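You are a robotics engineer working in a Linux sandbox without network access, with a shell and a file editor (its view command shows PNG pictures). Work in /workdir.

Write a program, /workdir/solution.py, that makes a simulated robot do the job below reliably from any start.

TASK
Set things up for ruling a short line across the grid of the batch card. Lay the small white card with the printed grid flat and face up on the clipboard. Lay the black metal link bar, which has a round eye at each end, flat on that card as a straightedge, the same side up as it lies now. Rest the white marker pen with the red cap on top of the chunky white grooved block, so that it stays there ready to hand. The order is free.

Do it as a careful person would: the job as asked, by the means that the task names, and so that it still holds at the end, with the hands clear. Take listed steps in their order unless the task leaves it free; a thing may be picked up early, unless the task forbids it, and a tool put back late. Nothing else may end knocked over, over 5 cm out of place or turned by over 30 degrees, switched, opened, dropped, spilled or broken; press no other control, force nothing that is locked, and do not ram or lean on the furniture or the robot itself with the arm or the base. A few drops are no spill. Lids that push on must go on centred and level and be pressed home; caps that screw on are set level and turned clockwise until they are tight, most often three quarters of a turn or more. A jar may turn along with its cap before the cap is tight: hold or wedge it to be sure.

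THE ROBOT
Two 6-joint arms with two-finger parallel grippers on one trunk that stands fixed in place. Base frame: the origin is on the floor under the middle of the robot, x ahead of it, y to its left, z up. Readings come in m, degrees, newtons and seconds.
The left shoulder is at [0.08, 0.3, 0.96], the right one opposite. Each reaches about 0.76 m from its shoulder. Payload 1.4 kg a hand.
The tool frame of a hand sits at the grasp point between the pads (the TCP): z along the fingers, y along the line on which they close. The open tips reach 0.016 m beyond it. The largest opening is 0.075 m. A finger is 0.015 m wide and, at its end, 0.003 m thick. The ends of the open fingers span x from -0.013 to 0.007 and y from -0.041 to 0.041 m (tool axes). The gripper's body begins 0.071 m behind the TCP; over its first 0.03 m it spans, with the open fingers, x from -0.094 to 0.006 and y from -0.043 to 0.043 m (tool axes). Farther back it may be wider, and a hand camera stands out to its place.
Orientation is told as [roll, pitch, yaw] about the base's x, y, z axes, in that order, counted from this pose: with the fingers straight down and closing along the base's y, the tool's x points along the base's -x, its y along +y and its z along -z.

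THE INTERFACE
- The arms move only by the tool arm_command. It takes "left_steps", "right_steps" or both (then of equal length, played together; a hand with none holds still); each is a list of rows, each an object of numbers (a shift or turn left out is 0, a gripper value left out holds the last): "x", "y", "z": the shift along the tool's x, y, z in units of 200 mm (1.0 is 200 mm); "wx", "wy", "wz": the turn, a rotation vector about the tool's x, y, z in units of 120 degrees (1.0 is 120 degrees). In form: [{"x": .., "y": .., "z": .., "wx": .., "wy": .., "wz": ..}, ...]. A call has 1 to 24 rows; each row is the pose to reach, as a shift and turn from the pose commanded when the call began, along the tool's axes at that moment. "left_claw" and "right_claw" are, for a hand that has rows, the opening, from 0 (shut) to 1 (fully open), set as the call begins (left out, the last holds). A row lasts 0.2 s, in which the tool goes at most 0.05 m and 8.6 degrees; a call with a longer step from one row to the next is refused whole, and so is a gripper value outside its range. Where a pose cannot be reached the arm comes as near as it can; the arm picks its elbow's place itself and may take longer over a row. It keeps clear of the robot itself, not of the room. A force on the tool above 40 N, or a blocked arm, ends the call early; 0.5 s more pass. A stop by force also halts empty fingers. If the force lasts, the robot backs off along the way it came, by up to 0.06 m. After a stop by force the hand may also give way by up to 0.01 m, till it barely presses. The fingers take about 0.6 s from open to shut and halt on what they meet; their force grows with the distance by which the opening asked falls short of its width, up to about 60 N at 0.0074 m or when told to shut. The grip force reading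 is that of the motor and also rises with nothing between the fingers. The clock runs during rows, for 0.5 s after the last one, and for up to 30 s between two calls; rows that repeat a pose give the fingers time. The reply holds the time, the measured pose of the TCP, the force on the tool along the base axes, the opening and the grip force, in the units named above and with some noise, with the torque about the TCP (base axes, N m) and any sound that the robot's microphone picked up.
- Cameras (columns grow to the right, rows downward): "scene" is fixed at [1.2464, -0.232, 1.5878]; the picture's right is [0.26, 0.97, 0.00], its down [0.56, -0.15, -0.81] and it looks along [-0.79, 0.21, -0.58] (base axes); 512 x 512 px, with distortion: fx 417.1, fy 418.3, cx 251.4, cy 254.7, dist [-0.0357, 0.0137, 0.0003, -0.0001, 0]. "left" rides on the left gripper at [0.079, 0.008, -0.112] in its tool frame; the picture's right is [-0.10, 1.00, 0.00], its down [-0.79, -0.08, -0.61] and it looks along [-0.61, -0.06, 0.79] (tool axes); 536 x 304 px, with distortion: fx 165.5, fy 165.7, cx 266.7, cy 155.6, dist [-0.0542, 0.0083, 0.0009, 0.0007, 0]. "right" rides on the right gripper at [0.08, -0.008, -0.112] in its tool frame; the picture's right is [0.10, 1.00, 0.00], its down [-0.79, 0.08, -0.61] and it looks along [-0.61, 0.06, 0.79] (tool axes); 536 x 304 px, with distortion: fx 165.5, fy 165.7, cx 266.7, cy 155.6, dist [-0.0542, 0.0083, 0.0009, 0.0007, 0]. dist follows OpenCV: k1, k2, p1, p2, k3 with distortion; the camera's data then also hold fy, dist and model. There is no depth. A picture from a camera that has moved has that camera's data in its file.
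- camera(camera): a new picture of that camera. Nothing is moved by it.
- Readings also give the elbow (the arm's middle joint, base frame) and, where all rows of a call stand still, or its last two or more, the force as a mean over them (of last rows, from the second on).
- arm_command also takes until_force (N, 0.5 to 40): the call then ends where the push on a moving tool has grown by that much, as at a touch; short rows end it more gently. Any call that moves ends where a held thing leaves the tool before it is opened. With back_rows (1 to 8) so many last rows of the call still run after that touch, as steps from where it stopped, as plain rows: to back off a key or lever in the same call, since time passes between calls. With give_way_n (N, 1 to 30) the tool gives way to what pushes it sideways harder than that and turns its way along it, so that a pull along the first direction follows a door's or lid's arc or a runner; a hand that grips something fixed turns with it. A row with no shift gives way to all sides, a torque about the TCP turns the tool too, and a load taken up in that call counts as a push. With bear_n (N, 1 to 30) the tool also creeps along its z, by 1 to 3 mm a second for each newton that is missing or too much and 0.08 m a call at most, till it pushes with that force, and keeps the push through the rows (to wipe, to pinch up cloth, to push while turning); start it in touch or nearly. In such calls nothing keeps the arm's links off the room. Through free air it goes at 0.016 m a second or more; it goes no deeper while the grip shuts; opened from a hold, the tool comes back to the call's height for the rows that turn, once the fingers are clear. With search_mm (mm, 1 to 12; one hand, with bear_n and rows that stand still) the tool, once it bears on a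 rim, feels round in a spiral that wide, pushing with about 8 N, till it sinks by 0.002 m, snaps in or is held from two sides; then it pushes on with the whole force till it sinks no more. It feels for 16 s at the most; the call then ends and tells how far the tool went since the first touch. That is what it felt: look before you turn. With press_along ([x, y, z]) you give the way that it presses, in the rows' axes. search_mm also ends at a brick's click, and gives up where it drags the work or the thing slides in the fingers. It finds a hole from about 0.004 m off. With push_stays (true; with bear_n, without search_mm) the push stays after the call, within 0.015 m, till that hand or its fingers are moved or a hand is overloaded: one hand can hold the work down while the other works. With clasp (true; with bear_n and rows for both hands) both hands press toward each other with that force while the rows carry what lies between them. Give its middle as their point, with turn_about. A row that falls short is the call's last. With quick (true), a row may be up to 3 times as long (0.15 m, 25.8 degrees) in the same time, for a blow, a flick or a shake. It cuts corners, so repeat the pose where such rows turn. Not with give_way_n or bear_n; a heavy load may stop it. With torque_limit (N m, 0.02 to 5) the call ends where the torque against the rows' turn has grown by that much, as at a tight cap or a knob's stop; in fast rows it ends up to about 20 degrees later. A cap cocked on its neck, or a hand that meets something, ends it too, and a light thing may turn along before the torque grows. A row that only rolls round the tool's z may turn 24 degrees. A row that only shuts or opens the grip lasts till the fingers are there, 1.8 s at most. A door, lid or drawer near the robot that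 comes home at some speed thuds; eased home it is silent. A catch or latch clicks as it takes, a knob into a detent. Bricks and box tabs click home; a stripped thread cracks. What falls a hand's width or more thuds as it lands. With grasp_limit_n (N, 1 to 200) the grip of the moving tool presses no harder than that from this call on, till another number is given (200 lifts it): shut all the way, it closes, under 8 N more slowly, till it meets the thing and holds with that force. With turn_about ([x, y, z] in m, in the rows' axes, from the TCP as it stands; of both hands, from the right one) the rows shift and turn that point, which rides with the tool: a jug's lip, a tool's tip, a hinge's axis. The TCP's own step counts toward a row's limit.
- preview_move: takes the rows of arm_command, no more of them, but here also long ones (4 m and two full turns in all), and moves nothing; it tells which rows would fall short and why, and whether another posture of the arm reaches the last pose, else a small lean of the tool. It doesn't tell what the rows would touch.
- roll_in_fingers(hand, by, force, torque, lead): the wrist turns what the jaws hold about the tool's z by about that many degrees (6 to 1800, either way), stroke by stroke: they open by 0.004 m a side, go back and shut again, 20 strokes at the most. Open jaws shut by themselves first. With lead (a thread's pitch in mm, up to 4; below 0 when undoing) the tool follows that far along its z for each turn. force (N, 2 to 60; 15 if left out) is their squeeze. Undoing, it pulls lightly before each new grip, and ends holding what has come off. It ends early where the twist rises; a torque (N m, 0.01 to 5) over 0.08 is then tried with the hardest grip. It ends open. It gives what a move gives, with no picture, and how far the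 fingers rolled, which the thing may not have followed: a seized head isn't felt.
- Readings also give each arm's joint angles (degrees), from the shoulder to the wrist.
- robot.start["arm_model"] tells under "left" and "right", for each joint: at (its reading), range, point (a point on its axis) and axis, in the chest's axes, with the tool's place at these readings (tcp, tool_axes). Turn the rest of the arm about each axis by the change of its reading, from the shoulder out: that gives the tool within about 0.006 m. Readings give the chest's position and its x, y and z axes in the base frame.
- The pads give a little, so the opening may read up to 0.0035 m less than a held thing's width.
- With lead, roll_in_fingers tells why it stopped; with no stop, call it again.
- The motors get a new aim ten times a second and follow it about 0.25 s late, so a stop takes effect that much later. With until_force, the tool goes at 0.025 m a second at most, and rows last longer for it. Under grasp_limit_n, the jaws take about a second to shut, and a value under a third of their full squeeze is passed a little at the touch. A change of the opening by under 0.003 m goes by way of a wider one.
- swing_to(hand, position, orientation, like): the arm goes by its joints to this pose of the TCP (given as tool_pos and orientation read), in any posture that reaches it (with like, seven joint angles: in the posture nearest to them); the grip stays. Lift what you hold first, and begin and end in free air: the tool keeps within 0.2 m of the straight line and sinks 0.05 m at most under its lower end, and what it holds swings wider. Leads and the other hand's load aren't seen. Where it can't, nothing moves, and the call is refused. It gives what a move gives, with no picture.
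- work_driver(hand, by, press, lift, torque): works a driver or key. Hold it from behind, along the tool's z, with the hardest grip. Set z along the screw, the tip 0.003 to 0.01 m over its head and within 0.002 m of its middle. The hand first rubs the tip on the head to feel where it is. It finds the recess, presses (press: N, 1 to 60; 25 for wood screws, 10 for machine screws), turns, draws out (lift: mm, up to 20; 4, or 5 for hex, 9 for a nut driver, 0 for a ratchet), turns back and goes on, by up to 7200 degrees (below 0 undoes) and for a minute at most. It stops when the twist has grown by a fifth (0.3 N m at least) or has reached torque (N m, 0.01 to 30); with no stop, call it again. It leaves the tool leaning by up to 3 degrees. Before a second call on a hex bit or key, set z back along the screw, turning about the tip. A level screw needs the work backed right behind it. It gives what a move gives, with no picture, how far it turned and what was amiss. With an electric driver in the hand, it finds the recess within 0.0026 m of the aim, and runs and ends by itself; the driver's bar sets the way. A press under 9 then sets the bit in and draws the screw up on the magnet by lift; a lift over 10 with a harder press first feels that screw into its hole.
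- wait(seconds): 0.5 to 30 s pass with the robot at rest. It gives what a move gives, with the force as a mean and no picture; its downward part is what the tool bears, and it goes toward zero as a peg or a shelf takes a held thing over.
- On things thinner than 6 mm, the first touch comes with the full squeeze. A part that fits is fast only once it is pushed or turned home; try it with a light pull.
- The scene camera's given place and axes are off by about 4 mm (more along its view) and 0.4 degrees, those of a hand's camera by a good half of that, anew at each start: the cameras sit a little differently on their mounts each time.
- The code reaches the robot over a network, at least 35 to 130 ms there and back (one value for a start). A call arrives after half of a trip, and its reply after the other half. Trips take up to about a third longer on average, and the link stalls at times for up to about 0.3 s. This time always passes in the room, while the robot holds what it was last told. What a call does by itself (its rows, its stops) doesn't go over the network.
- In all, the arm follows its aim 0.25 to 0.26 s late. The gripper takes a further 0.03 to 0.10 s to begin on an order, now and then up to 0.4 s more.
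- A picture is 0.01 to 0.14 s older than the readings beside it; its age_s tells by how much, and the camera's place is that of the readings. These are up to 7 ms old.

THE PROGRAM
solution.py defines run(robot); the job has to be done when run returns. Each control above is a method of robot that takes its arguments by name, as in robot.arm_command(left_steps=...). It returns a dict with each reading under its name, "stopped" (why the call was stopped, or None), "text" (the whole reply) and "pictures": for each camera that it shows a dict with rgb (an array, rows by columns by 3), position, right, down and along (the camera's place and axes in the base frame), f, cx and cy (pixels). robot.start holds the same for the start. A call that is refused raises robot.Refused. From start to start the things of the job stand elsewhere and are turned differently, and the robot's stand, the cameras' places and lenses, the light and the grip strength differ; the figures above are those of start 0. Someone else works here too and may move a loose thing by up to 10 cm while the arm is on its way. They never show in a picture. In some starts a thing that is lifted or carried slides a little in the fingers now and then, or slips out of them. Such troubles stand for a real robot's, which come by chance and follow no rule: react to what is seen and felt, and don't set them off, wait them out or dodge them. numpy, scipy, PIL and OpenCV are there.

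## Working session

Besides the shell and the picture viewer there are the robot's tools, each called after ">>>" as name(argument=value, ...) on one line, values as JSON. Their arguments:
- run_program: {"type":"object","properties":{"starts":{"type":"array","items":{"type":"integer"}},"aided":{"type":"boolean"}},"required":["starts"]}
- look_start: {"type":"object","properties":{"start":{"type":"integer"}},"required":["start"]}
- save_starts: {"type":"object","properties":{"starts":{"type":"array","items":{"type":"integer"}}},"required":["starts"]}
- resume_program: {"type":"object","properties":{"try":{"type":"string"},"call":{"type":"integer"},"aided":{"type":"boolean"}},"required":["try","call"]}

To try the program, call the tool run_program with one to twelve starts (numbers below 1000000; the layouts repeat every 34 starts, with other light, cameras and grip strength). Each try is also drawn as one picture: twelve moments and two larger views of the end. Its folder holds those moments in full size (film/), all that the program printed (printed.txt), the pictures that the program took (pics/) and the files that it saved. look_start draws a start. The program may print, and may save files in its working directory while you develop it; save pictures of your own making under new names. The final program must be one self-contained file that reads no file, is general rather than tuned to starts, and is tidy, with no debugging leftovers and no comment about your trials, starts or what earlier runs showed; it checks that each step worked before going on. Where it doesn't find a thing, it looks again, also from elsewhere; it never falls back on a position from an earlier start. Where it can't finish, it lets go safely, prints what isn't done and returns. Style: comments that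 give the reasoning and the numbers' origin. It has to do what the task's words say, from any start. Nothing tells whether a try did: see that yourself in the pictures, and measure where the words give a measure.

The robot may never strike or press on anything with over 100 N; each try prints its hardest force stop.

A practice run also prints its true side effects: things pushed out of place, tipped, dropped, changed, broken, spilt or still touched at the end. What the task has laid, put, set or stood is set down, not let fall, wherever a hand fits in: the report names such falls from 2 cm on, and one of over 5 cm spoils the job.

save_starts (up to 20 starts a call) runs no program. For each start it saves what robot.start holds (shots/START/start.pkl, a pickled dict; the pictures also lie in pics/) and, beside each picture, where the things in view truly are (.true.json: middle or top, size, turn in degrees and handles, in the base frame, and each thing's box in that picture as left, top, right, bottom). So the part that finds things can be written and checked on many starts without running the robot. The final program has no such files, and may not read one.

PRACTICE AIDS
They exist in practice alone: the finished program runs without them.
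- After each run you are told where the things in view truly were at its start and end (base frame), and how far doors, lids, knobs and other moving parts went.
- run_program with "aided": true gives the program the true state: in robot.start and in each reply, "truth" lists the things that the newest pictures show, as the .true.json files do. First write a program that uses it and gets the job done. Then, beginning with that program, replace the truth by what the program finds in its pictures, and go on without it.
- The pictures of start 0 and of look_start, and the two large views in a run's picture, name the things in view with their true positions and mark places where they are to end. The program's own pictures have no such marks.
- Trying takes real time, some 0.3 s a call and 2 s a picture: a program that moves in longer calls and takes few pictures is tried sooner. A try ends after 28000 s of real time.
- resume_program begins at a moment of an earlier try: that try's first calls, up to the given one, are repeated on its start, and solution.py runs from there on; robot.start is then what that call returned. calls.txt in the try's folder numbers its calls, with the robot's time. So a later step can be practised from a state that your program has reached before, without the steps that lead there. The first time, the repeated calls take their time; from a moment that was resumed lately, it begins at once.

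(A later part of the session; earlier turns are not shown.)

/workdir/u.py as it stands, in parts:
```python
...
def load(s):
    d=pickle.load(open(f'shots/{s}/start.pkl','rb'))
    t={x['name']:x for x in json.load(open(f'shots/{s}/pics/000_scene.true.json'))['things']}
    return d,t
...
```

```bash
cd /workdir && cat src/f_job.py src/g_rods.py src/h_run.py; cat sm.sh; cat ed.py; cat harness.py
```

```text
# ------------------------------------------------------------------------------------------
# Looking round
# ------------------------------------------------------------------------------------------


class NotDone(Exception):
    """A part of the job cannot be finished."""


def corners(name, inset=0.0):
    x, y = np.subtract(HALF_SIZE[name], inset)
    return grid([-x, x], [-y, y], 0)


def heading_to(hand, point):
    return np.degrees(np.arctan2(point[1] - ARM_FOOT[hand][1], point[0] - ARM_FOOT[hand][0]))


def hand_room(world, poses, width, but=()):
    """How clear the hand is of everything; the fingertips may touch the bench's top."""
    boxes = world.obstacles(but)
    return np.minimum(clearance(poses, finger_points(width), boxes[1:]),
                      clearance(poses, HAND_BALLS[:, :3], boxes, HAND_BALLS[:, 3]))


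def look_at(arm, point, roll=0.0):
    """Take a picture from the pose that shows the surroundings of a point largest."""
    x, y, z, tilt = grid(np.arange(-0.24, 0.09, 0.02), np.arange(-0.16, 0.17, 0.02),
                         [1.0, 1.03, 1.06, 1.09], np.arange(5, 51, 5)).T
    poses = shift(point[0] + x, point[1] + y, z) @ pointing(heading_to(arm.hand, point), tilt, roll)
    poses = poses[arm.reach(poses) > STEADY_REACH]
    poses = poses[hand_room(arm.world, poses, FULL_OPENING) > 0.025]
    if len(poses):
        cameras = poses @ arm.world.mounts[arm.hand]
        seen = apply(inverse(cameras), point + np.array(arc(0, 0.075, 0)))
        across, down = (np.degrees(np.arctan2(seen[..., i], seen[..., 2])) for i in (0, 1))
        # The picture begins 42 degrees above its middle, and the fingers at the middle.
        outside = np.maximum(np.maximum(abs(across) - 48, abs(down + 19) - 20), 0).max(-1)
        rays = place(cameras) - point
        arm.travel(poses[np.argmax(np.log(rays[:, 2] / norm(rays, axis=1)**2) - outside / 10)], opening=FULL_OPENING)
    return arm.world.look(arm.hand)


def find(arm, name):
    """A thing's pose from a fresh, close picture: where it was last, else from several other places."""
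    world = arm.world

    def seen_close(roll=0):
        return name in world.things and world.spot(look_at(arm, place(world.things[name]), roll), name)

    def other_views():
        arm.travel(parked(arm))
        yield world.look("scene")
        for x, y in grid([0.08, 0.2], {"left": [-0.07, -0.22, -0.4], "right": [-0.73, -0.55, -0.4]}[arm.hand]):
            yield look_at(arm, place(world.things["bench"] @ shift(x, y)))

    if any(map(seen_close, (0, 90, -90))) or any(world.spot(view, name, None) and seen_close() for view in other_views()):
        return world.things[name]
    raise NotDone(f"the {name} cannot be found")


def survey(world, arms):
    """Find the bench and what lies on it. The scene camera stands anywhere in the room, so an
    arm may be in its way: it looks again once the arms are parked, and then the hands look."""
    def views():
        yield world.look("scene")
        for arm in arms.values():                # the hands begin below the bench's top
            arm.move(shift(z=0.1) @ arm.pose, parked(arm))
        yield world.look("scene")
        for hand in arms:
            if "bench" not in world.things:
                yield world.look(hand)

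    for view in views():
        if "bench" not in world.things:
            # The robot stands square to the bench, with the corner somewhere ahead of its left arm.
            score, bench = view.search(SHAPES["bench"], lambda x, y, yaw: lying(x, y, BENCH_TOP, yaw),
                                       (0.35, 0.2, 0), (0.7, 0.62, 0), view.clear)
            if score < GOOD_FIT["bench"]:
                continue
            world.note("bench", bench)
        for name in ("block", "clipboard"):
            if name not in world.things:
                world.spot(view, name)
    if "bench" not in world.things:
        raise NotDone("the bench cannot be found")
    for name in ("block", "clipboard"):
        if name not in world.things:
            find(arms["left"], name)
    view = world.look("scene")
    for name in ("card", "link", "marker"):
        world.spot(view, name)


def calibrate(arm):
    """Pictures with the wrist rolled both ways tell the joints' offsets apart."""
    point = place(arm.world.things["bench"] @ shift(0.07, {"left": -0.2, "right": -0.62}[arm.hand]))
    for roll in (0, 80, -80):
        look_at(arm, point, roll)


def parked(arm):
    """In front of its shoulder, short of the bench, where the other arm never comes."""
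    return shift(0.3, ARM_FOOT[arm.hand][1] * 1.1, 1.01) @ pointing(0, 15)


# ------------------------------------------------------------------------------------------
# The card. It is wider than the fingers open and too thin to pinch off the bench, so it is
# slid out over the front edge with a fingertip and taken by the part that overhangs.
# ------------------------------------------------------------------------------------------

TIP = (0.003, 0.0, 0.016)            # the middle of the shut fingertips, in tool axes


def with_tip_at(point, orientation):
    return shift(*np.moveaxis(point, -1, 0)) @ orientation @ shift(*np.negative(TIP))


def slide_card(arm, way_to_go, support_edge):
    """Press on the card and draw it along, watching it. way_to_go() gives the shift still needed.
    The finger stays 2 cm behind x = support_edge, or the card would tip over that edge."""
    world = arm.world
    card, way = world.things["card"], way_to_go()
    spots = apply(card, grid(np.linspace(-0.05, 0.05, 11), np.linspace(-0.025, 0.025, 7), 0.0015))
    spots, tilts = np.repeat(spots, 8, 0), np.tile(np.arange(15, 51, 5), len(spots))
    poses = with_tip_at(spots, pointing(heading_to(arm.hand, place(card)), tilts))
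    ends = shift(*way, 0) @ poses
    # The finger creeps ahead on the card by about a third of the way, so it starts at the back.
    crept = abs(world.local("card", spots + (*way / 2, 0))[:, :2])
    merit = (np.minimum(np.minimum(spots[:, 0], spots[:, 0] + 1.4 * way[0]) - support_edge, 0.045)
             + np.minimum((HALF_SIZE["card"] - np.maximum(crept, abs(world.local("card", spots)[:, :2]))).min(1), 0.025) / 2
             + 5 * np.minimum(np.minimum(arm.reach(poses), arm.reach(ends)), 0.02)
             + 3 * np.minimum(np.minimum(hand_room(world, poses, 0), hand_room(world, ends, 0)), 0.012) - tilts / 1e4)
    press = poses[merit.argmax()]
    arm.travel(arm.raised(press, 0.03), opening=0.002)
    seen = world.spot(world.look(arm.hand), "card")
    drift = difference(world.things["card"], card)
    if not seen or norm(drift[:2]) > 0.015:
        return
    arm.touch_down(shift(*drift[:2]) @ press)
    for _ in range(7):
        way, tip = way_to_go(), apply(arm.pose, [TIP])
        way *= min(1, 0.045 / (norm(way) + 1e-9))
        if (norm(way) < 0.003 or tip[0, 0] + way[0] < support_edge + 0.02
                or (HALF_SIZE["card"] - abs(world.local("card", tip)[0, :2])).min() < 0.005):
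            break
        arm.follow([shift(*way) @ arm.command], 0.008)
        if not world.spot(world.look(arm.hand), "card", 0.06):
            break
    arm.ease_off()
    arm.move(arm.raised(arm.pose, 0.04), step=0.015)


def way_to_overhang(world):
    """The shift that leaves the card sticking out between the red tag and the fixture: by 22 mm
    when it lies along the edge, which keeps its middle 16 mm inside, and by up to 28 mm otherwise."""
    card = inverse(world.things["bench"]) @ world.things["card"]
    x, y, _ = place(card)
    extent = x - apply(card, corners("card"))[:, 0].min()
    return np.array([max(extent - 0.028, 0.016) - x, np.clip(y, -0.76, -0.7) - y])


def card_goal(world, yaw):
    """Where the card should lie when turned so: on the clipboard's near side, for a lead crosses
    its far side, and as far left as the clip allows, for the left arm has to reach it."""
    board = world.things["clipboard"]
    board = lying(*place(board)[:2], PAPER_TOP, wrap(yaw_of(board), 180))
    extent = apply(turn("z", yaw - yaw_of(board)), corners("card")).max(-2)
    x = np.maximum(extent[..., 0] - 0.106, -0.055)
    return board @ lying(x, 0.095 - extent[..., 1], 0, yaw - yaw_of(board))


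def plan_pinch(arm):
    """The pinch and the turn in the air that best line the card up with the left arm, which can
    lay the link only roughly pointing away from its shoulder."""
    world = arm.world
    card, front = world.things["card"], place(world.things["bench"])[0]
    face = apply(card, grid(np.linspace(-0.0635, 0.0635, 64), np.linspace(-0.038, 0.038, 39), 0))
    beyond = world.local("bench", face)[:, 0]
    middle = np.average(face, 0, np.maximum(-beyond, 0))
    front = middle[0] - world.local("bench", [middle])[0, 0]
    rim = face[abs(face[:, 1] - middle[1]) < 0.002, 0].min()
    spot = np.array([min(front - 0.004, rim + 0.022), middle[1], BENCH_TOP])
    ideal = heading_to("left", place(card_goal(world, -30.0)))
    heading, tilt, roll, turned = grid(np.arange(-35, 36, 5), np.arange(62, 83, 4), [-90, 90], np.arange(-60, 141, 5)).T
    pinches = with_tip_at(spot + (0, 0, 0.005), pointing(heading, tilt, roll))
    approaches = shift(-0.035) @ pinches
    goals = card_goal(world, yaw_of(card) + turned)
    tips = place(goals @ inverse(card) @ shift(*spot))
    cost = (wrap(yaw_of(goals) - ideal, 180) / 12)**2 + (heading / 18)**2 + ((82 - tilt) / 15)**2
    for poses, width in ((pinches, 0.055), (approaches, 0.055),
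                         (with_tip_at(tips + (0, 0, 0.04), pointing(heading + turned, 64, roll)), 0),
                         (with_tip_at(tips + (0, 0, 0.02), pointing(heading + turned, 42, roll)), 0)):
        cost += (np.maximum(0.008 - arm.reach(poses), 0) / 0.002)**2
        cost += (np.maximum(0.015 - hand_room(world, poses, width), 0) / 0.004)**2
    best = cost.argmin()
    print("pinch", heading[best], tilt[best], roll[best], turned[best], round(cost[best], 1), "goal", place(goals[best]) * 1000, yaw_of(goals[best]).round())  #DBG
    return pinches[best], spot, heading[best] + turned[best], roll[best], goals[best]


def carry_card(arm):
    """Pinch the overhang, one finger above and one below, and lay the card on the clipboard."""
    world = arm.world
    card = world.things["card"]
    pinch, spot, heading, roll, goal = plan_pinch(arm)
    arm.travel(shift(-0.035, 0, 0.06) @ pinch, opening=0.055)
    world.look(arm.hand)
    arm.move(shift(-0.035) @ pinch)
    world.look(arm.hand)
    arm.settle(shift(-0.035) @ pinch, 0.004)
    arm.nudge(pinch)
    arm.settle(pinch, 0.004)
    world.look(arm.hand)  #DBG
    arm.grip(0, grasp_limit_n=200)
    held = with_tip_at(np.append(apply(arm.pose, [TIP])[0, :2], BENCH_TOP), pointing(heading - yaw_of(goal) + yaw_of(card), 90, roll))
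    load = apply(inverse(held) @ card, corners("card"))
    tip = apply(goal @ inverse(card) @ held, [TIP])[0]
    length, ahead = load[:, 2].max() - TIP[2], turn("z", heading)[:3, 0]
    # In over the bench at once, so that the card cannot fall to the floor.
    arm.move(shift(0.01, 0, 0.04) @ pinch, shift(0.05, 0, 0.065) @ pinch, step=0.015)
    world.look(arm.hand)  #DBG
    # The far edge lands first, with the card as flat as the hand's body allows.
    slopes = np.arange(18.0, 36, 2)
    leaning = with_tip_at(tip + length * (np.outer(1 - np.cos(np.radians(slopes)), ahead)
                                          + np.outer(np.sin(np.radians(slopes)), (0, 0, 1))), pointing(heading, 90 - slopes, roll))
    leaning = leaning[np.argmax(np.minimum(hand_room(world, leaning, 0), 0.018) + np.minimum(arm.reach(leaning), 0.005))]
    world.loads[arm.hand] = load
    arm.travel(arm.raised(leaning, 0.025))
    world.look(arm.hand)
    del world.loads[arm.hand]
    arm.nudge(leaning)
    arm.settle(leaning, 0.003)
    world.look(arm.hand)  #DBG
    # The near edge rides down on the lower finger, which is then stood up steeply and drawn
    # away: on a shallow slope the pad's friction would take the card along.
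    lower_tip = np.add(TIP, (0, -0.015 * np.sign(leaning[2, 1]), 0))
    steep = shift(*tip + (0, 0, 0.004)) @ pointing(heading, 42, roll) @ shift(*-lower_tip)
    arm.grip(0.012)
    world.look(arm.hand)  #DBG
    arm.nudge(steep, step=0.006, opening=0.03)
    world.look(arm.hand)  #DBG
    arm.nudge(shift(*-0.04 * ahead) @ steep, step=0.01)
    world.look(arm.hand)  #DBG
    arm.move(arm.raised(arm.pose, 0.05))
    world.things["card"] = goal


def lay_card(arm):
    """Each round looks where the card is and does the next thing, which also mends any mishap."""
    world = arm.world

    def way_to_goal():
        return place(card_goal(world, yaw_of(world.things["card"])) - world.things["card"])[:2]

    for _ in range(14):
        card = find(arm, "card")
        past_rim = (abs(world.local("clipboard", apply(card, corners("card")))[:, :2]) - HALF_SIZE["clipboard"]).max(1)
        if past_rim.min() < -0.015:
            if past_rim.max() < 0 and (abs(way_to_goal()) < (0.012, 0.018)).all():
                return
            slide_card(arm, way_to_goal, place(world.things["clipboard"])[0] - HALF_SIZE["clipboard"][0])
        elif way_to_overhang(world)[0] < -0.005 or abs(way_to_overhang(world)[1]) > 0.02:
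            slide_card(arm, lambda: way_to_overhang(world), place(world.things["bench"])[0])
        else:
            carry_card(arm)
    raise NotDone("the card does not lie flat on the clipboard")


# ------------------------------------------------------------------------------------------
# Link and marker. They lie near the end of the left arm's reach, where the hand has to be
# tilted forward and can turn but little, so the grip is chosen to suit both ends of the way.
# ------------------------------------------------------------------------------------------

# Where a thing can be held: (place along it, width there, greatest skew of the fingers, cost).
# The link's round eyes can be gripped from any side, but only serve to draw it nearer.
HOLDS = {"link": [(0.006, 0.0195, 0, 0), (-0.008, 0.0183, 0, 0.4), (-0.018, 0.0173, 0, 1.5),
                  (-0.0485, 0.022, 45, 12), (0.043, 0.032, 45, 12)],
         "marker": [(x, 0.018, 0, (x / 0.022)**2) for x in (-0.052, -0.04, -0.025, -0.012, 0, 0.008, 0.033, 0.043, 0.054)]}
MIDDLE_HEIGHT = {"link": 0.007, "marker": 0.009}
EASY_LEAN = {"link": 8, "marker": 14}            # a round barrel minds a sideways lean less
CHEAP_ENOUGH = 9


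def grips(name):
    """Tool poses in the thing's frame with the lower fingertip on the bench; widths; costs."""
    along, width, cost, skew, end, tilt, lean = np.vstack([
        grid(x, width, cost, np.arange(-skew, skew + 1, 15), [0, 180], np.arange(-15, 52, 3), np.arange(-45, 46, 5))
        for x, width, skew, cost in HOLDS[name]]).T
    leaned = lying(along, 0, MIDDLE_HEIGHT[name], end + skew) @ turn("x", lean)
    poses = leaned @ pointing(0, tilt) @ shift(0, 0, -0.01)
    lowest = apply(poses, [(0.007, 0, 0.016), (-0.005, 0, 0.016)])[..., 2].min(1) - abs(poses[:, 2, 1]) * (width / 2 + 0.003)
    poses[:, :3, 3] -= leaned[:, :3, 2] * (lowest / leaned[:, 2, 2])[:, None]
    return poses, width, cost + (lean / EASY_LEAN[name])**2 + (skew / 30)**2 + ((tilt - 28) / 35)**2


def awkwardness(arm, poses, widths, but):
    """A cost for hand poses that are nearly out of reach or close to something."""
    reach, room = arm.reach(poses), np.full(poses.shape[:-2], -1.0)
    widths = np.broadcast_to(widths, room.shape)
    for width in np.unique(widths):
        chosen = (widths == width) & (reach > 0.001)
        room[chosen] = hand_room(arm.world, poses[chosen], width, but)
    return (np.maximum(STEADY_REACH - reach, 0) / 0.008)**2 + (np.maximum(0.012 - room, 0) / 0.004)**2


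def final_places(world, name):
    """Poses in which the thing may end, and their costs."""
    if name == "link":                           # along the card; up to 24 degrees off it still lies wholly on it
        x, y, skew, end = grid([-0.008, 0, 0.008], 0, np.arange(-42, 43, 6), [0, 180]).T
        return world.things["card"] @ lying(x, y, 0.0015, skew + end), (skew / 12)**2 + (x / 0.008)**2
    x, end = grid(np.arange(-0.04, 0.041, 0.01), [0, 180]).T         # along the block's low lane
    return world.things["block"] @ lying(x, -0.02, BLOCK_TOP - BENCH_TOP, end), (x / 0.035)**2


def handy_places(world, name):
    """Free places on the bench at which the thing can be gripped anew, and their costs."""
    x, y, skew, end = grid(np.arange(0.075, 0.24, 0.03), np.arange(-0.13, -0.04, 0.02), np.arange(-60, 61, 20), [0, 180]).T
    poses = world.things["bench"] @ lying(x, y, 0, skew + end)
    outline = grid(np.linspace(-1, 1, 9), [-1, 1], 0) * (*HALF_SIZE[name], 0)
    room = clearance(poses, outline, world.obstacles([name])[1:])
    cost = ((skew / 12)**2 + (np.maximum(place(poses)[:, 0] - 0.62, 0) / 0.02)**2 + ((y + 0.07) / 0.03)**2
            + (np.maximum(0.04 - room, 0) / 0.01)**2 + norm(place(poses - world.things[name]), axis=1) / 0.1)
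    keep = np.flatnonzero(room > 0.008)
    keep = keep[np.argsort(cost[keep] - (skew[keep] / 12)**2)[:84]]
    return poses[keep], cost[keep]


def plan_move(arm, name, places):
    """The cheapest (cost, grip, width) that takes the thing from where it lies to one of the places."""
    poses, widths, costs = grips(name)
    costs = costs + awkwardness(arm, arm.world.things[name] @ poses, widths + 0.018, [name])
    keep = np.argsort(costs)[:500]
    poses, widths, costs = poses[keep], widths[keep], costs[keep]
    goals, goal_costs = places(arm.world, name)
    but = [name, "block"] if (name, places) == ("marker", final_places) else [name]
    costs = costs + (goal_costs[:, None] + awkwardness(arm, goals[:, None] @ poses, widths + 0.01, but)).min(0, initial=1e9)
    return costs.min(), poses[costs.argmin()], widths[costs.argmin()]


def pick_up(arm, name, insist):
    """Grip the thing and lift it. Returns (grip, width, places), or None if it has to be sought anew."""
    world = arm.world
    thing = world.things[name]
    (cost, grip, width), places = plan_move(arm, name, final_places), final_places
    if cost > CHEAP_ENOUGH:
        nearer = plan_move(arm, name, handy_places)
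        if nearer[0] < cost - 3:
            (cost, grip, width), places = nearer, handy_places
    print("pick", name, round(cost, 1), places.__name__, place(grip) * 1000, np.degrees(np.arcsin(grip[2, 1])).round(), np.degrees(np.arctan2(-grip[2, 0], -grip[2, 2])).round())  #DBG
    if cost > 200:
        raise NotDone(f"the {name} lies where the hand cannot get at it")

    def opened(by):
        """The pose that keeps the lower finger of a leaning hand on the bench."""
        return shift(z=abs(grip[2, 1]) * by / 2) @ world.things[name] @ grip

    play = max((0.036, 0.028, 0.022, 0.018), key=lambda by: min(hand_room(world, opened(by), width + by, [name]), 0.01))
    hover = arm.raised(opened(play), 0.04)
    arm.travel(hover, opening=width + play)
    # Glare can hide the thing from just this angle; if it keeps turning up here, the fingers will tell.
    seen = any(world.spot(world.look(camera), name) for camera in (arm.hand, "scene"))
    if not (seen or insist) or apart(world.things[name], thing) > 0.018:
        return None
    arm.settle(arm.raised(opened(play), 0.025))
    if arm.touch_down(opened(play)) > 0.01:      # a finger stands on the thing
        arm.move(hover)
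        return None
    world.look(arm.hand)  #DBG
    if abs(grip[2, 1]) > 0.2:
        arm.grip(width + 0.006)
        arm.touch_down(opened(0.006))
    arm.grip(0, grasp_limit_n=30)
    if abs(arm.width - width) > 0.006:
        arm.grip(width + play)
        arm.move(hover)
        return None
    arm.move(hover, step=0.012)
    return grip, arm.width, places


def set_down(arm, name, grip, width, places):
    """Carry the thing to the best of the places, lower it till it rests, and let go."""
    world = arm.world
    world.loads[arm.hand] = apply(inverse(grip), body(name))
    but = [name, "block"] if (name, places) == ("marker", final_places) else [name]

    def best_place():
        goals, costs = places(world, name)
        return goals[np.argmin(costs + awkwardness(arm, goals @ grip, width + 0.01, but))]

    for _ in range(3):
        goal = best_place()
        arm.travel(arm.raised(goal @ grip, 0.035), [name])
        if arm.width < width - 0.005:
            break
        view = world.look(arm.hand)
        grip = shift(-world.spot_held(view, arm.hand, name, grip)) @ grip
        view.clear = view.without(apply(inverse(world.mounts[arm.hand]), world.loads[arm.hand]), view.clear)
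        if places is final_places:
            support = {"link": "card", "marker": "block"}[name]
            world.spot(view, support, 0) or world.spot(world.look("scene"), support)
        if apart(best_place(), goal) < 0.03:
            break
    del world.loads[arm.hand]
    if arm.width > width - 0.005:
        goal = best_place()
        arm.settle(arm.raised(goal @ grip, 0.015))
        arm.touch_down(goal @ grip)
        arm.ease_off()
        world.look(arm.hand)  #DBG
    x, y, _ = place(arm.pose @ inverse(grip))
    world.things[name] = goal if arm.width > width - 0.005 else lying(x, y, BENCH_TOP, yaw_of(goal))
    arm.grip(width + 0.012)
    world.look(arm.hand)  #DBG
    # A leaning hand leaves along its fingers, for the lower one lies under the thing's flank.
    side = arm.pose[:3, 1]
    away = shift(*0.025 * ((0, 0, 1) - side * side[2])) @ arm.pose
    arm.nudge(arm.raised(away, 0), arm.raised(away, 0.025), step=0.01)


def in_place(world, name):
    if name == "link":                           # both eyes rest on the card
        eyes = world.local("card", apply(world.things["link"], [(-0.0485, 0, 0), (0.043, 0, 0)]))
        return (abs(eyes[:, :2]) < HALF_SIZE["card"]).all()
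    ends = world.local("block", apply(world.things["marker"], [(-0.04, 0, 0), (0.04, 0, 0)]))
    return (abs(ends[:, :2]) < HALF_SIZE["block"]).all() and ends[0, 2] > 0.03


def lay_rod(arm, name):
    """As with the card, each round begins with a look at where the thing really is."""
    world = arm.world
    for attempt in range(10):
        find(arm, name)
        if in_place(world, name):
            return
        hold = pick_up(arm, name, insist=attempt > 1)
        if hold:
            set_down(arm, name, *hold)
    raise NotDone(f"the {name} is not in its place")


def run(robot):
    world = World(robot)
    arms = {hand: Arm(world, hand) for hand in ARM_FOOT}
    left, right = arms["left"], arms["right"]
    survey(world, arms)
    calibrate(right)
    lay_card(right)
    right.travel(parked(right))
    calibrate(left)
    find(left, "card")
    for name in sorted(("link", "marker"), key=lambda name: place(world.things[name] if name in world.things else find(left, name))[0]):
        lay_rod(left, name)
    left.travel(parked(left))
#!/bin/bash
# sm.sh rundir from to [pattern]: compact log
awk -v a=${2:-0} -v b=${3:-9999} '{ if (match($0,/^  \[[0-9]+\]/)) n=substr($0,4,RLENGTH-4)+0; if (n>=a && n<=b) print (match($0,/^  \[/)?"":n" ") $0 }' runs/$1/out.txt | grep -E "${4:-.}" | sed -E 's/ +/ /g; s/\[ /[/g; s/ \]/]/g; s/([0-9])\.[0-9]?([] ])/\1\2/g; s/lay_(rod|card)\///; s/(fit [0-9.]+) .*/\1/; s/ tilt 0 z [0-9.]+//' | cut -c1-220
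import glob
def rep(key,old,new,cnt=1):
    f=glob.glob(f'/workdir/src/{key}_*.py')[0]; s=open(f).read(); assert old in s,(key,old[:60]); open(f,'w').write(s.replace(old,new) if cnt==0 else s.replace(old,new,cnt))
def between(key,a,b,new):
    f=glob.glob(f'/workdir/src/{key}_*.py')[0]; s=open(f).read(); i=s.index(a); j=s.index(b,i) if b else len(s); open(f,'w').write(s[:i]+new+s[j:])
import sys,pickle,glob,traceback,numpy as np
np.set_printoptions(precision=1,suppress=True,linewidth=220)
def source(names=None): return ''.join(open(f).read() for f in sorted(glob.glob('/workdir/src/*.py')) if names is None or f.split('/')[-1][0] in names)
N={'clipboard':'clipboard','block':'white nest block','card':'index card','link':'link arm','marker':'marker pen'}
class Rec:
    def __init__(s,robot): s.r=robot; s.log=[('start',{},robot.start)]; s.Refused=robot.Refused; s.start=robot.start; s.T={}; s.upd(robot.start)
    def upd(s,r):
        s.now={t['name']:t for t in r.get('truth',[])}; s.T.update(s.now)
    def __getattr__(s,n):
        def f(**k):
            r=getattr(s.r,n)(**k); s.log.append((n,k,r)); s.upd(r); return r
        return f
    def tr(s,n):
        t=s.now.get(N[n]); return f"{n}={t['centre']} y{t['yaw']} t{t['tilt']}" if t else n+'=?'
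    def save(s): pickle.dump(s.log,open('log.pkl','wb'))
def instrument(G):
    A=G['Arm']; play=A.play
    def p2(s,c,opening=None,**k):
        r=play(s,c,opening,**k); rep=s.world.reply; lead=G['difference'](s.command,s.reading)
        who='/'.join(f.name for f in traceback.extract_stack()[-5:-1] if f.name not in('follow','run','<module>','main'))
        print(f"  [{len(s.world.robot.log)-1}] {rep['time_s']:.0f}s {who} n{len(c)}",G['place'](s.pose)*1000,'lead',lead[:3]*1000,f"{np.linalg.norm(lead[3:]):.1f}",'F',np.round(rep[s.hand+'_ft_force']).astype(int),'w',round(s.width*1000,1),rep[s.hand+'_finger_force'],rep['stopped'] or '',*[l for l in rep['text'].split('\n') if not l.startswith(('left_','right_','chest','time','left joints','right joints','truth'))])
        return r
    A.play=p2
    W=G['World']; look=W.look
    def l2(s,cam):
        v=look(s,cam); v.entry=s.robot.log[-1][1]; s.robot.log[-1][1].update(pose=v.pose,things=dict(s.things),fit=v.fit,width=s.reply.get(cam+'_width'),finds=[])
        print(f"  [{len(s.robot.log)-1}] look {cam} fit {v.fit:.2f}",s.state[s.SLOTS[cam]][-6:]*([1000]*3+[1]*3)); return v
    W.look=l2
    spot=W.spot
    def s2(s,v,name,*a):
        ok=spot(s,v,name,*a); sc,p=s.last_score; t=s.robot.now.get(N[name]); P=G['place'](p)
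        v.entry["finds"].append((name,sc,p))
        print(f"      spot {name} {'ok' if ok else 'NO'} {sc:.2f}",P*1000,f"{G['yaw_of'](p):.0f}",*(('err',(P[:2]-t['centre'][:2])*1000,f"{G['wrap'](G['yaw_of'](p)-t.get('yaw',0)):.0f} tilt {t.get('tilt')} z {t['centre'][2]}") if t else ()))
        return ok
    W.spot=s2
    def l3(s,cam):
        old=dict(s.robot.T); v=l2(s,cam)
        for n,m in N.items():
            t=s.robot.now.get(m); o=s.__dict__.setdefault('_t',{}).get(m,old.get(m))
            if t: s._t[m]=t
            if t and o and (np.abs(np.subtract(t['centre'],o['centre'])).max()>.0015 or t.get('yaw')!=o.get('yaw') or t.get('tilt')!=o.get('tilt')): print('      TRUE',s.robot.tr(n))
        return v
    W.look=l3
def main(G,robot):
    out=sys.stdout; sys.stdout=open('out.txt','w',1); r=Rec(robot)
    try: G['real_run'](r)
    except Exception: traceback.print_exc(file=sys.stdout); print(traceback.format_exc()[-120:],file=out)
    finally: r.save()
```

```bash
cd /workdir && ls runs | tail -8; ./sm.sh 016_start3 0 999 'pick |TRUE|spot marker|held|NotDone|stop|thud' | tail -50
```

```text
014_start8
015_start8
016_start10
016_start2
016_start3
016_start7
016_start8
016_start9
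5 spot marker NO 0.38 [505 398 900] -88 err [-1 1] -0
28 TRUE card=[0.514, -0.278, 0.901] y-53 t0
31 TRUE card=[0.494, -0.278, 0.901] y-52 t0
50 TRUE card=[0.54, -0.278, 0.956] y-52 t12
53 TRUE card=[0.527, 0.084, 0.954] y-28 t18
56 TRUE card=[0.53, 0.089, 0.925] y-28 t18
59 TRUE card=[0.53, 0.089, 0.923] y-28 t16
62 TRUE card=[0.533, 0.092, 0.913] y-29 t11
65 TRUE clipboard=[0.551, 0.044, 0.91] y180 t1
65 TRUE card=[0.529, 0.088, 0.907] y-28 t1
85 spot marker NO 0.38 [507 403 900] -88 err [0 6] -0
88 spot marker ok 0.85 [507 398 900] -88 err [0 1] -0
91 spot marker ok 0.85 [507 398 900] -87 err [0 1] 1
94 spot marker ok 0.85 [507 398 900] -87 err [0 1] 1
94 pick marker 0 final_places [3 -0 17] 0 18.0
97 TRUE marker=[0.546, 0.385, 0.909] y-87 t0
97 spot marker ok 0.73 [546 387 900] -84 err [0 2] 3
100 spot marker ok 0.79 [547 385 900] -85 err [1 0] 2
100 pick marker 0 final_places [10 -0 18] -5 15.0
103 spot marker ok 0.80 [546 387 900] -87 err [0 2] 0
115 TRUE marker=[0.497, 0.377, 0.99] y-87 t13
115 held marker 0.68 [-2 5 -8] -5.0
134 TRUE marker=[0.42, 0.402, 0.93] y-51 t12
 [135] 226s set_down/grip n4 [422 396 942] lead [114 -19 -5] 43 F [3 0 0] w 28 0 heard: thud, thud
137 TRUE marker=[0.014, 0.188, 0.01] y-42 t54
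141 spot marker NO 0.25 [519 274 958] 173 err [505 86] -145 tilt 54 z 0.01
146 spot marker NO 0.25 [531 274 958] 173 err [517 86] -145 tilt 54 z 0.01
150 spot marker NO 0.26 [515 298 958] -178 err [501 110] -136 tilt 54 z 0.01
153 spot marker NO 0.15 [524 278 958] 180
157 spot marker NO 0.25 [516 271 958] 167
160 spot marker NO 0.23 [524 291 958] -177
163 spot marker NO 0.25 [519 274 958] 173
167 spot marker NO 0.25 [519 274 958] 173
171 spot marker NO 0.25 [519 274 958] 173
174 spot marker NO 0.25 [519 274 958] 173
174 raise NotDone(f"the {name} cannot be found")
174 <run_path>.NotDone: the marker cannot be found
```

```bash
cd /workdir && ./sm.sh 016_start3 100 140
```

```text
 [100] look left fit 0.56
100 spot marker ok 0.79 [547 385 900] -85 err [1 0] 2
100 pick marker 0 final_places [10 -0 18] -5 15.0
 [101] 185s pick_up/travel/move n15 [535 375 964] lead [0 -2 -4] 0 F [6 0 3] w 53 0 
 [103] look left fit 0.48
103 spot marker ok 0.80 [546 387 900] -87 err [0 2] 0
 [104] 189s pick_up/settle/nudge n5 [544 375 946] lead [2 -1 -6] 0 F [-6 0 -1] w 53 0 
 [105] 190s pick_up/settle/nudge n1 [545 375 944] lead [2 -0 -3] 0 F [-8 -1 -1] w 53 0 
 [106] 191s pick_up/touch_down n5 [547 375 924] lead [2 0 -4] 0 F [11 2 6] w 53 0 
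 [107] 192s pick_up/touch_down n1 [546 377 923] lead [2 -0 -8] 0 F [9 1 8] w 53 0 
 [108] 193s pick_up/touch_down n1 [546 376 923] lead [2 -0 -13] 0 F [5 1 7] w 54 0 
 [110] look left fit 0.52
 [111] 198s pick_up/grip n4 [548 374 921] lead [1 -0 -12] 0 F [-2 0 3] w 15 27 
 [112] 200s pick_up/move n9 [536 373 953] lead [-0 -0 6] 0 F [-10 -2 -5] w 15 26 
 [113] 202s set_down/travel/move n18 [498 366 1002] lead [8 -80 8] 93 F [5 1 1] w 15 26 left hand out of reach, approached as far as the arm can: row 4 (row 4: joint 4 at its end (1 is at the shoulder); short by 0.01 m a
 [115] look left fit 0.55
115 TRUE marker=[0.497, 0.377, 0.99] y-87 t13
115 held marker 0.68 [-2 5 -8] -5.0
115 spot block NO 0.44 [541 265 900] -179 err [-1 -2] 1
 [116] look scene fit 0.59
116 spot block ok 0.79 [540 265 900] -180 err [-1 -2] 0
 [117] 206s set_down/settle/nudge n7 [517 388 997] lead [10 -127 3] 93 F [-6 -2 -4] w 15 27 
 [118] 208s set_down/settle/nudge n3 [518 390 999] lead [10 -129 2] 93 F [-4 -1 -2] w 15 27 
 [119] 209s set_down/settle/nudge n3 [518 389 992] lead [9 -128 2] 93 F [-5 -2 -1] w 15 27 
 [120] 210s set_down/settle/nudge n1 [518 389 992] lead [9 -128 3] 93 F [-5 -1 -4] w 15 27 
 [121] 211s set_down/touch_down n18 [526 390 991] lead [0 -232 -14] 86 F [-7 -2 -4] w 15 26 left hand out of reach, approached as far as the arm can: row 4 (row 4: joint 4 at its end (1 is at the shoulder); short by 0.00
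 [122] 212s set_down/touch_down n1 [527 389 983] lead [-1 -232 -11] 86 F [4 1 1] w 15 27 
 [123] 213s set_down/touch_down n1 [528 388 975] lead [-4 -233 -8] 86 F [7 2 4] w 15 26 
 [124] 214s set_down/touch_down n1 [530 386 971] lead [-7 -233 -9] 86 F [-6 0 -1] w 15 27 
 [125] 214s set_down/touch_down n1 [531 385 966] lead [-10 -233 -9] 86 F [0 1 0] w 15 27 
 [126] 215s set_down/touch_down n1 [533 384 958] lead [-13 -233 -6] 86 F [11 3 3] w 15 27 
 [127] 216s set_down/touch_down n1 [534 383 954] lead [-16 -234 -7] 86 F [12 2 4] w 15 26 
 [128] 217s set_down/touch_down n1 [536 380 949] lead [-19 -232 -7] 86 F [7 1 3] w 15 27 
 [129] 218s set_down/touch_down n1 [536 378 942] lead [-21 -232 -5] 86 F [14 3 4] w 15 27 
 [130] 218s set_down/touch_down n1 [537 377 937] lead [-23 -232 -5] 86 F [7 2 2] w 15 26 
 [132] 223s set_down/ease_off n28 [424 396 942] lead [113 -19 -5] 43 F [2 0 -2] w 15 26 left hand out of reach, approached as far as the arm can: row 1 (row 1: joint 6 at its end (1 is at the shoulder); short by 0.004 m 
 [134] look left fit 0.42
134 TRUE marker=[0.42, 0.402, 0.93] y-51 t12
 [135] 226s set_down/grip n4 [422 396 942] lead [114 -19 -5] 43 F [3 0 0] w 28 0 heard: thud, thud
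 [137] look left fit 0.52
137 TRUE marker=[0.014, 0.188, 0.01] y-42 t54
 [138] 229s set_down/nudge n16 [422 397 944] lead [23 -22 42] 7 F [5 0 1] w 28 0 left hand out of reach, approached as far as the arm can: row 2 (row 2: joint 6 at its end (1 is at the shoulder); short by 0.005 m and 2 d
 [139] 231s look_at/travel/move n22 [415 403 946] lead [94 -118 83] 133 F [4 0 1] w 74 0 left hand out of reach, approached as far as the arm can: row 2 (row 2: joint 6 at its end (1 is at the shoulder); short by 0.014 m
```

```bash
cd /workdir && cat > t5.py <<'E'
import pickle,sys,numpy as np
L=pickle.load(open(f'runs/{sys.argv[1]}/log.pkl','rb'))
for i in map(int,sys.argv[2:]):
    n,k,r=L[i]
    print(i,n,{a:b for a,b in k.items() if 'steps' not in a and a not in('pose','things','finds')})
    print('\n'.join(l for l in r['text'].split('\n') if not l.startswith(('right_','chest','truth','left_ft','left_wrist','left_elbow','left_finger')))[:1200])
E
python3 t5.py 016_start3 112 113; python3 -c "
import pickle
L=pickle.load(open('runs/016_start3/log.pkl','rb'))
m=L[0][2]['arm_model']['left']
print(m)"
```

```text
112 arm_command {}
time_s: 200.3
left_tool_pos: [0.5382, 0.3759, 0.9506]
left_orientation: [-5.3, -14.3, 96.1]
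left_width: 0.0156
left_joint angles: [-9.3, 47.7, 0.0, 42.8, 83.2, 104.0, 85.4]
left joints allow a turn about the tool's z of: [10.0, -30.0]
113 arm_command {}
time_s: 201.8
left_tool_pos: [0.5008, 0.3689, 1.0003]
left_orientation: [-5.2, -14.4, 95.4]
left_width: 0.0156
left_joint angles: [-9.2, 38.2, 0.0, 47.7, 87.9, 103.9, 84.8]
left hand out of reach, approached as far as the arm can: row 4 (row 4: joint 4 at its end (1 is at the shoulder); short by 0.01 m and 1.0 degrees)
left joints allow a turn about the tool's z of: [0.0, -30.0]
{'at': [-0.01, 7.89, 0.0, 118.28, 53.64, 89.67, -0.2], 'range': [[-148.0, 173.0], [-88.0, 118.0], [0.0, 0.0], [2.0, 175.0], [-88.0, 88.0], [2.0, 178.0], [-118.0, 118.0]], 'point': [[0.06, 0.3, -0.0409], [0.08, 0.3, 0.0], [0.08, 0.3, 0.0], [0.1162, 0.3, 0.2615], [0.3494, 0.3, 0.1653], [0.3892, 0.3, 0.0915], [0.3498, 0.2998, 0.056]], 'axis': [[0.0, 0.0, -1.0], [-0.0001, 1.0, 0.0], [0.0, 0.0, 0.0], [-0.0001, 1.0, 0.0], [-0.0001, 1.0, 0.0], [1.0, 0.0001, 0.0034], [-0.0034, 0.0058, 1.0]], 'slides': [False, False, False, False, False, False, False], 'tcp': [0.3062, 0.2992, -0.0751], 'tool_axes': [[-1.0, 0.0033, -0.0034], [0.0033, 1.0, -0.0058], [0.0034, -0.0058, -1.0]]}
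```

```bash
cd /workdir && grep -c "out of reach" runs/01[1-6]*/out.txt; ./sm.sh 016_start7 60 999 'pick |TRUE|held|NotDone|stop|thud|reach' | cut -c1-170 | head -70
```

```text
runs/011_start1/out.txt:0
runs/011_start2/out.txt:0
runs/011_start3/out.txt:0
runs/011_start4/out.txt:0
runs/011_start5/out.txt:0
runs/011_start6/out.txt:0
runs/011_start7/out.txt:0
runs/011_start8/out.txt:1
runs/016_start10/out.txt:0
runs/016_start2/out.txt:1
runs/016_start3/out.txt:7
runs/016_start7/out.txt:0
runs/016_start8/out.txt:0
runs/016_start9/out.txt:0
61 TRUE card=[0.579, 0.036, 0.927] y172 t16
64 TRUE card=[0.578, 0.036, 0.921] y172 t15
67 TRUE card=[0.582, 0.035, 0.91] y170 t4
70 TRUE clipboard=[0.604, -0.004, 0.91] y2 t1
70 TRUE card=[0.572, 0.032, 0.907] y172 t1
91 pick marker 1 final_places [13 -1 18] -10 36.0
107 TRUE marker=[0.609, 0.217, 1.006] y-175 t2
107 held marker 0.59 [-5 3 15] -27.0
114 TRUE marker=[0.634, 0.214, 0.97] y-175 t2
117 TRUE marker=[0.634, 0.214, 0.969] y-176 t0
124 pick link 4 final_places [13 -0 15] 0 51.0
141 TRUE link=[0.566, 0.028, 0.938] y172 t3
141 held link 0.58 [8 2 -11] 31.0
148 TRUE link=[0.59, 0.023, 0.915] y172 t1
155 pick link 0 final_places [12 -0 16] 0 42.0
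164 TRUE card=[0.575, 0.031, 0.907] y172 t1
164 TRUE link=[0.593, 0.022, 0.915] y171 t1
169 TRUE card=[0.576, 0.028, 0.907] y172 t1
169 TRUE link=[0.572, 0.032, 0.934] y172 t5
169 held link 0.56 [38 2 -3] -14.0
178 TRUE link=[0.615, 0.014, 0.915] y165 t1
188 pick link 0 final_places [13 -0 16] 0 45.0
202 TRUE card=[0.57, 0.03, 0.907] y171 t1
202 TRUE link=[0.561, 0.034, 0.933] y171 t6
202 held link 0.56 [36 3 -4] -14.0
212 TRUE link=[0.603, 0.021, 0.915] y171 t1
219 pick link 0 final_places [13 -0 16] 0 45.0
234 TRUE link=[0.566, 0.032, 0.933] y171 t6
234 held link 0.56 [37 3 -2] -15.0
243 TRUE link=[0.61, 0.019, 0.915] y171 t1
250 pick link 0 final_places [13 -0 16] 0 45.0
259 TRUE link=[0.61, 0.019, 0.915] y172 t1
264 TRUE card=[0.566, 0.028, 0.907] y172 t1
264 TRUE link=[0.563, 0.032, 0.935] y172 t6
264 held link 0.56 [26 10 -3] -24.0
275 TRUE link=[0.596, 0.02, 0.915] y172 t1
282 pick link 0 final_places [12 -0 16] 0 42.0
291 TRUE link=[0.598, 0.02, 0.915] y172 t1
296 TRUE card=[0.569, 0.025, 0.907] y172 t1
296 TRUE link=[0.572, 0.031, 0.934] y172 t4
296 held link 0.55 [40 2 -6] -10.0
305 TRUE link=[0.607, 0.015, 0.915] y166 t1
312 pick link 0 final_places [13 -0 16] 0 45.0
326 TRUE card=[0.567, 0.026, 0.907] y171 t1
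326 TRUE link=[0.563, 0.031, 0.933] y171 t6
326 held link 0.58 [37 3 -3] -15.0
335 TRUE link=[0.606, 0.019, 0.915] y171 t2
338 TRUE link=[0.606, 0.019, 0.914] y171 t1
342 pick link 0 final_places [13 -0 16] 0 45.0
356 TRUE card=[0.565, 0.025, 0.907] y171 t1
356 TRUE link=[0.562, 0.034, 0.936] y171 t6
356 held link 0.56 [38 6 5] -21.0
365 TRUE link=[0.604, 0.02, 0.915] y172 t1
372 pick link 0 final_places [13 -0 16] 0 45.0
386 TRUE link=[0.563, 0.031, 0.935] y171 t6
386 held link 0.56 [38 3 -2] -16.0
395 TRUE link=[0.608, 0.018, 0.915] y171 t1
402 pick link 0 final_places [13 -0 16] 0 45.0
416 TRUE card=[0.562, 0.025, 0.907] y171 t1
416 TRUE link=[0.562, 0.032, 0.936] y172 t6
416 held link 0.55 [31 7 0] -23.0
426 TRUE card=[0.563, 0.024, 0.908] y171 t2
426 TRUE link=[0.599, 0.02, 0.915] y172 t2
429 TRUE card=[0.563, 0.025, 0.907] y171 t1
429 TRUE link=[0.599, 0.02, 0.915] y172 t1
430 raise NotDone(f"the {name} is not in its place")
430 <run_path>.NotDone: the link is not in its place
```

```bash
cd /workdir && cat ov.py; K=2 python3 ov.py 016_start7:141,169,202 016_start9:$(grep -B3 "held link" runs/016_start9/out.txt | grep -o "^  \[[0-9]*\] look" | tr -dc '0-9\n' | tail -1); grep -h "held" runs/016*/out.txt | grep -v "link 0.5[56]"
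```

```text
# ov.py run:call[:name] ... : pictures with the registered landmarks (green), finds (yellow) and truth (magenta)
import os
from harness import *
exec(source('abcd'))
from u import save,tile
ims=[]; C={}; K=float(os.environ.get('K',1))
for a in sys.argv[1:]:
    r,cs=a.split(':'); L=C.setdefault(r,pickle.load(open(f'runs/{r}/log.pkl','rb')))
    for c in cs.split(','):
        n,k,rep=L[int(c)]; p=rep['pictures'][k['camera']]; v=View(p); im=cv2.resize(np.asarray(p['rgb']),None,fx=K,fy=K,interpolation=cv2.INTER_CUBIC)
        def dr(name,pose,col):
            for q in v.outline(SHAPES[name].edges,inverse(k['pose'])@pose)[0]: cv2.circle(im,tuple(np.int32((q+.5)*K).tolist()),1,col,-1)
        if not os.environ.get('RAW'):
            for m in('bench','clipboard','block'):
                if m in k['things']: dr(m,k['things'][m],(0,255,0))
            for m,sc,P in k['finds']: dr(m,P,(255,255,0))
        if k['camera']!='scene': im=np.ascontiguousarray(im[::-1,::-1])
        else: im=cv2.resize(im[int(200*K):int(440*K),:int(460*K)],(int(536*K),int(304*K)))
        cv2.putText(im,f'{r}:{c}',(3,14),0,.5,(255,255,0),1); ims.append(im)
save('v/a.png',tile(ims,int(os.environ.get('W',3))))
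      held marker 0.42 [-5.  -3.   3.5] -2.0
      held link 0.69 [-6. -2.  0.] -2.0
      held marker 0.56 [10.5  4.   6. ] -4.0
      held link 0.52 [25.   3.   1.5] -26.0
      held link 0.58 [ 14.5   3.  -14.5] 29.0
      held link 0.52 [31.5  8.5  7. ] -35.0
      held link 0.5 [24.5  2.5 -6.5] -20.0
      held link 0.51 [32.5  5.5 10.5] -35.0
      held link 0.57 [ 21.    1.5 -13. ] 34.0
      held link 0.52 [32.5  3.   3. ] -21.0
      held marker 0.68 [-2.   5.  -8.5] -5.0
      held marker 0.59 [-5.5  3.  15. ] -27.0
      held link 0.58 [  8.   2. -11.] 31.0
      held link 0.58 [37.   3.  -3.5] -15.0
  [55] 91s carry_card/travel/move n20 [ 474.1 -346.4  926.2] lead [0. 0. 0.] 0.0 F [1 0 2] w 11.1 0.0 stopped in row 4 (right hand): the held thing left the tool; the commanded pose is now the measured one stops so far: 3, the hardest at 49 N stopped in row 4 (right hand): the held thing left the tool; the commanded pose is now the measured one
      held marker 0.51 [-16.5   2.5   0. ] -36.0
      held link 0.66 [0.5 0.5 3.5] -2.0
      held link 0.7 [-3.   1.5  1. ] -3.0
      held marker 0.55 [-13.5   2.   -2. ] -8.0
```

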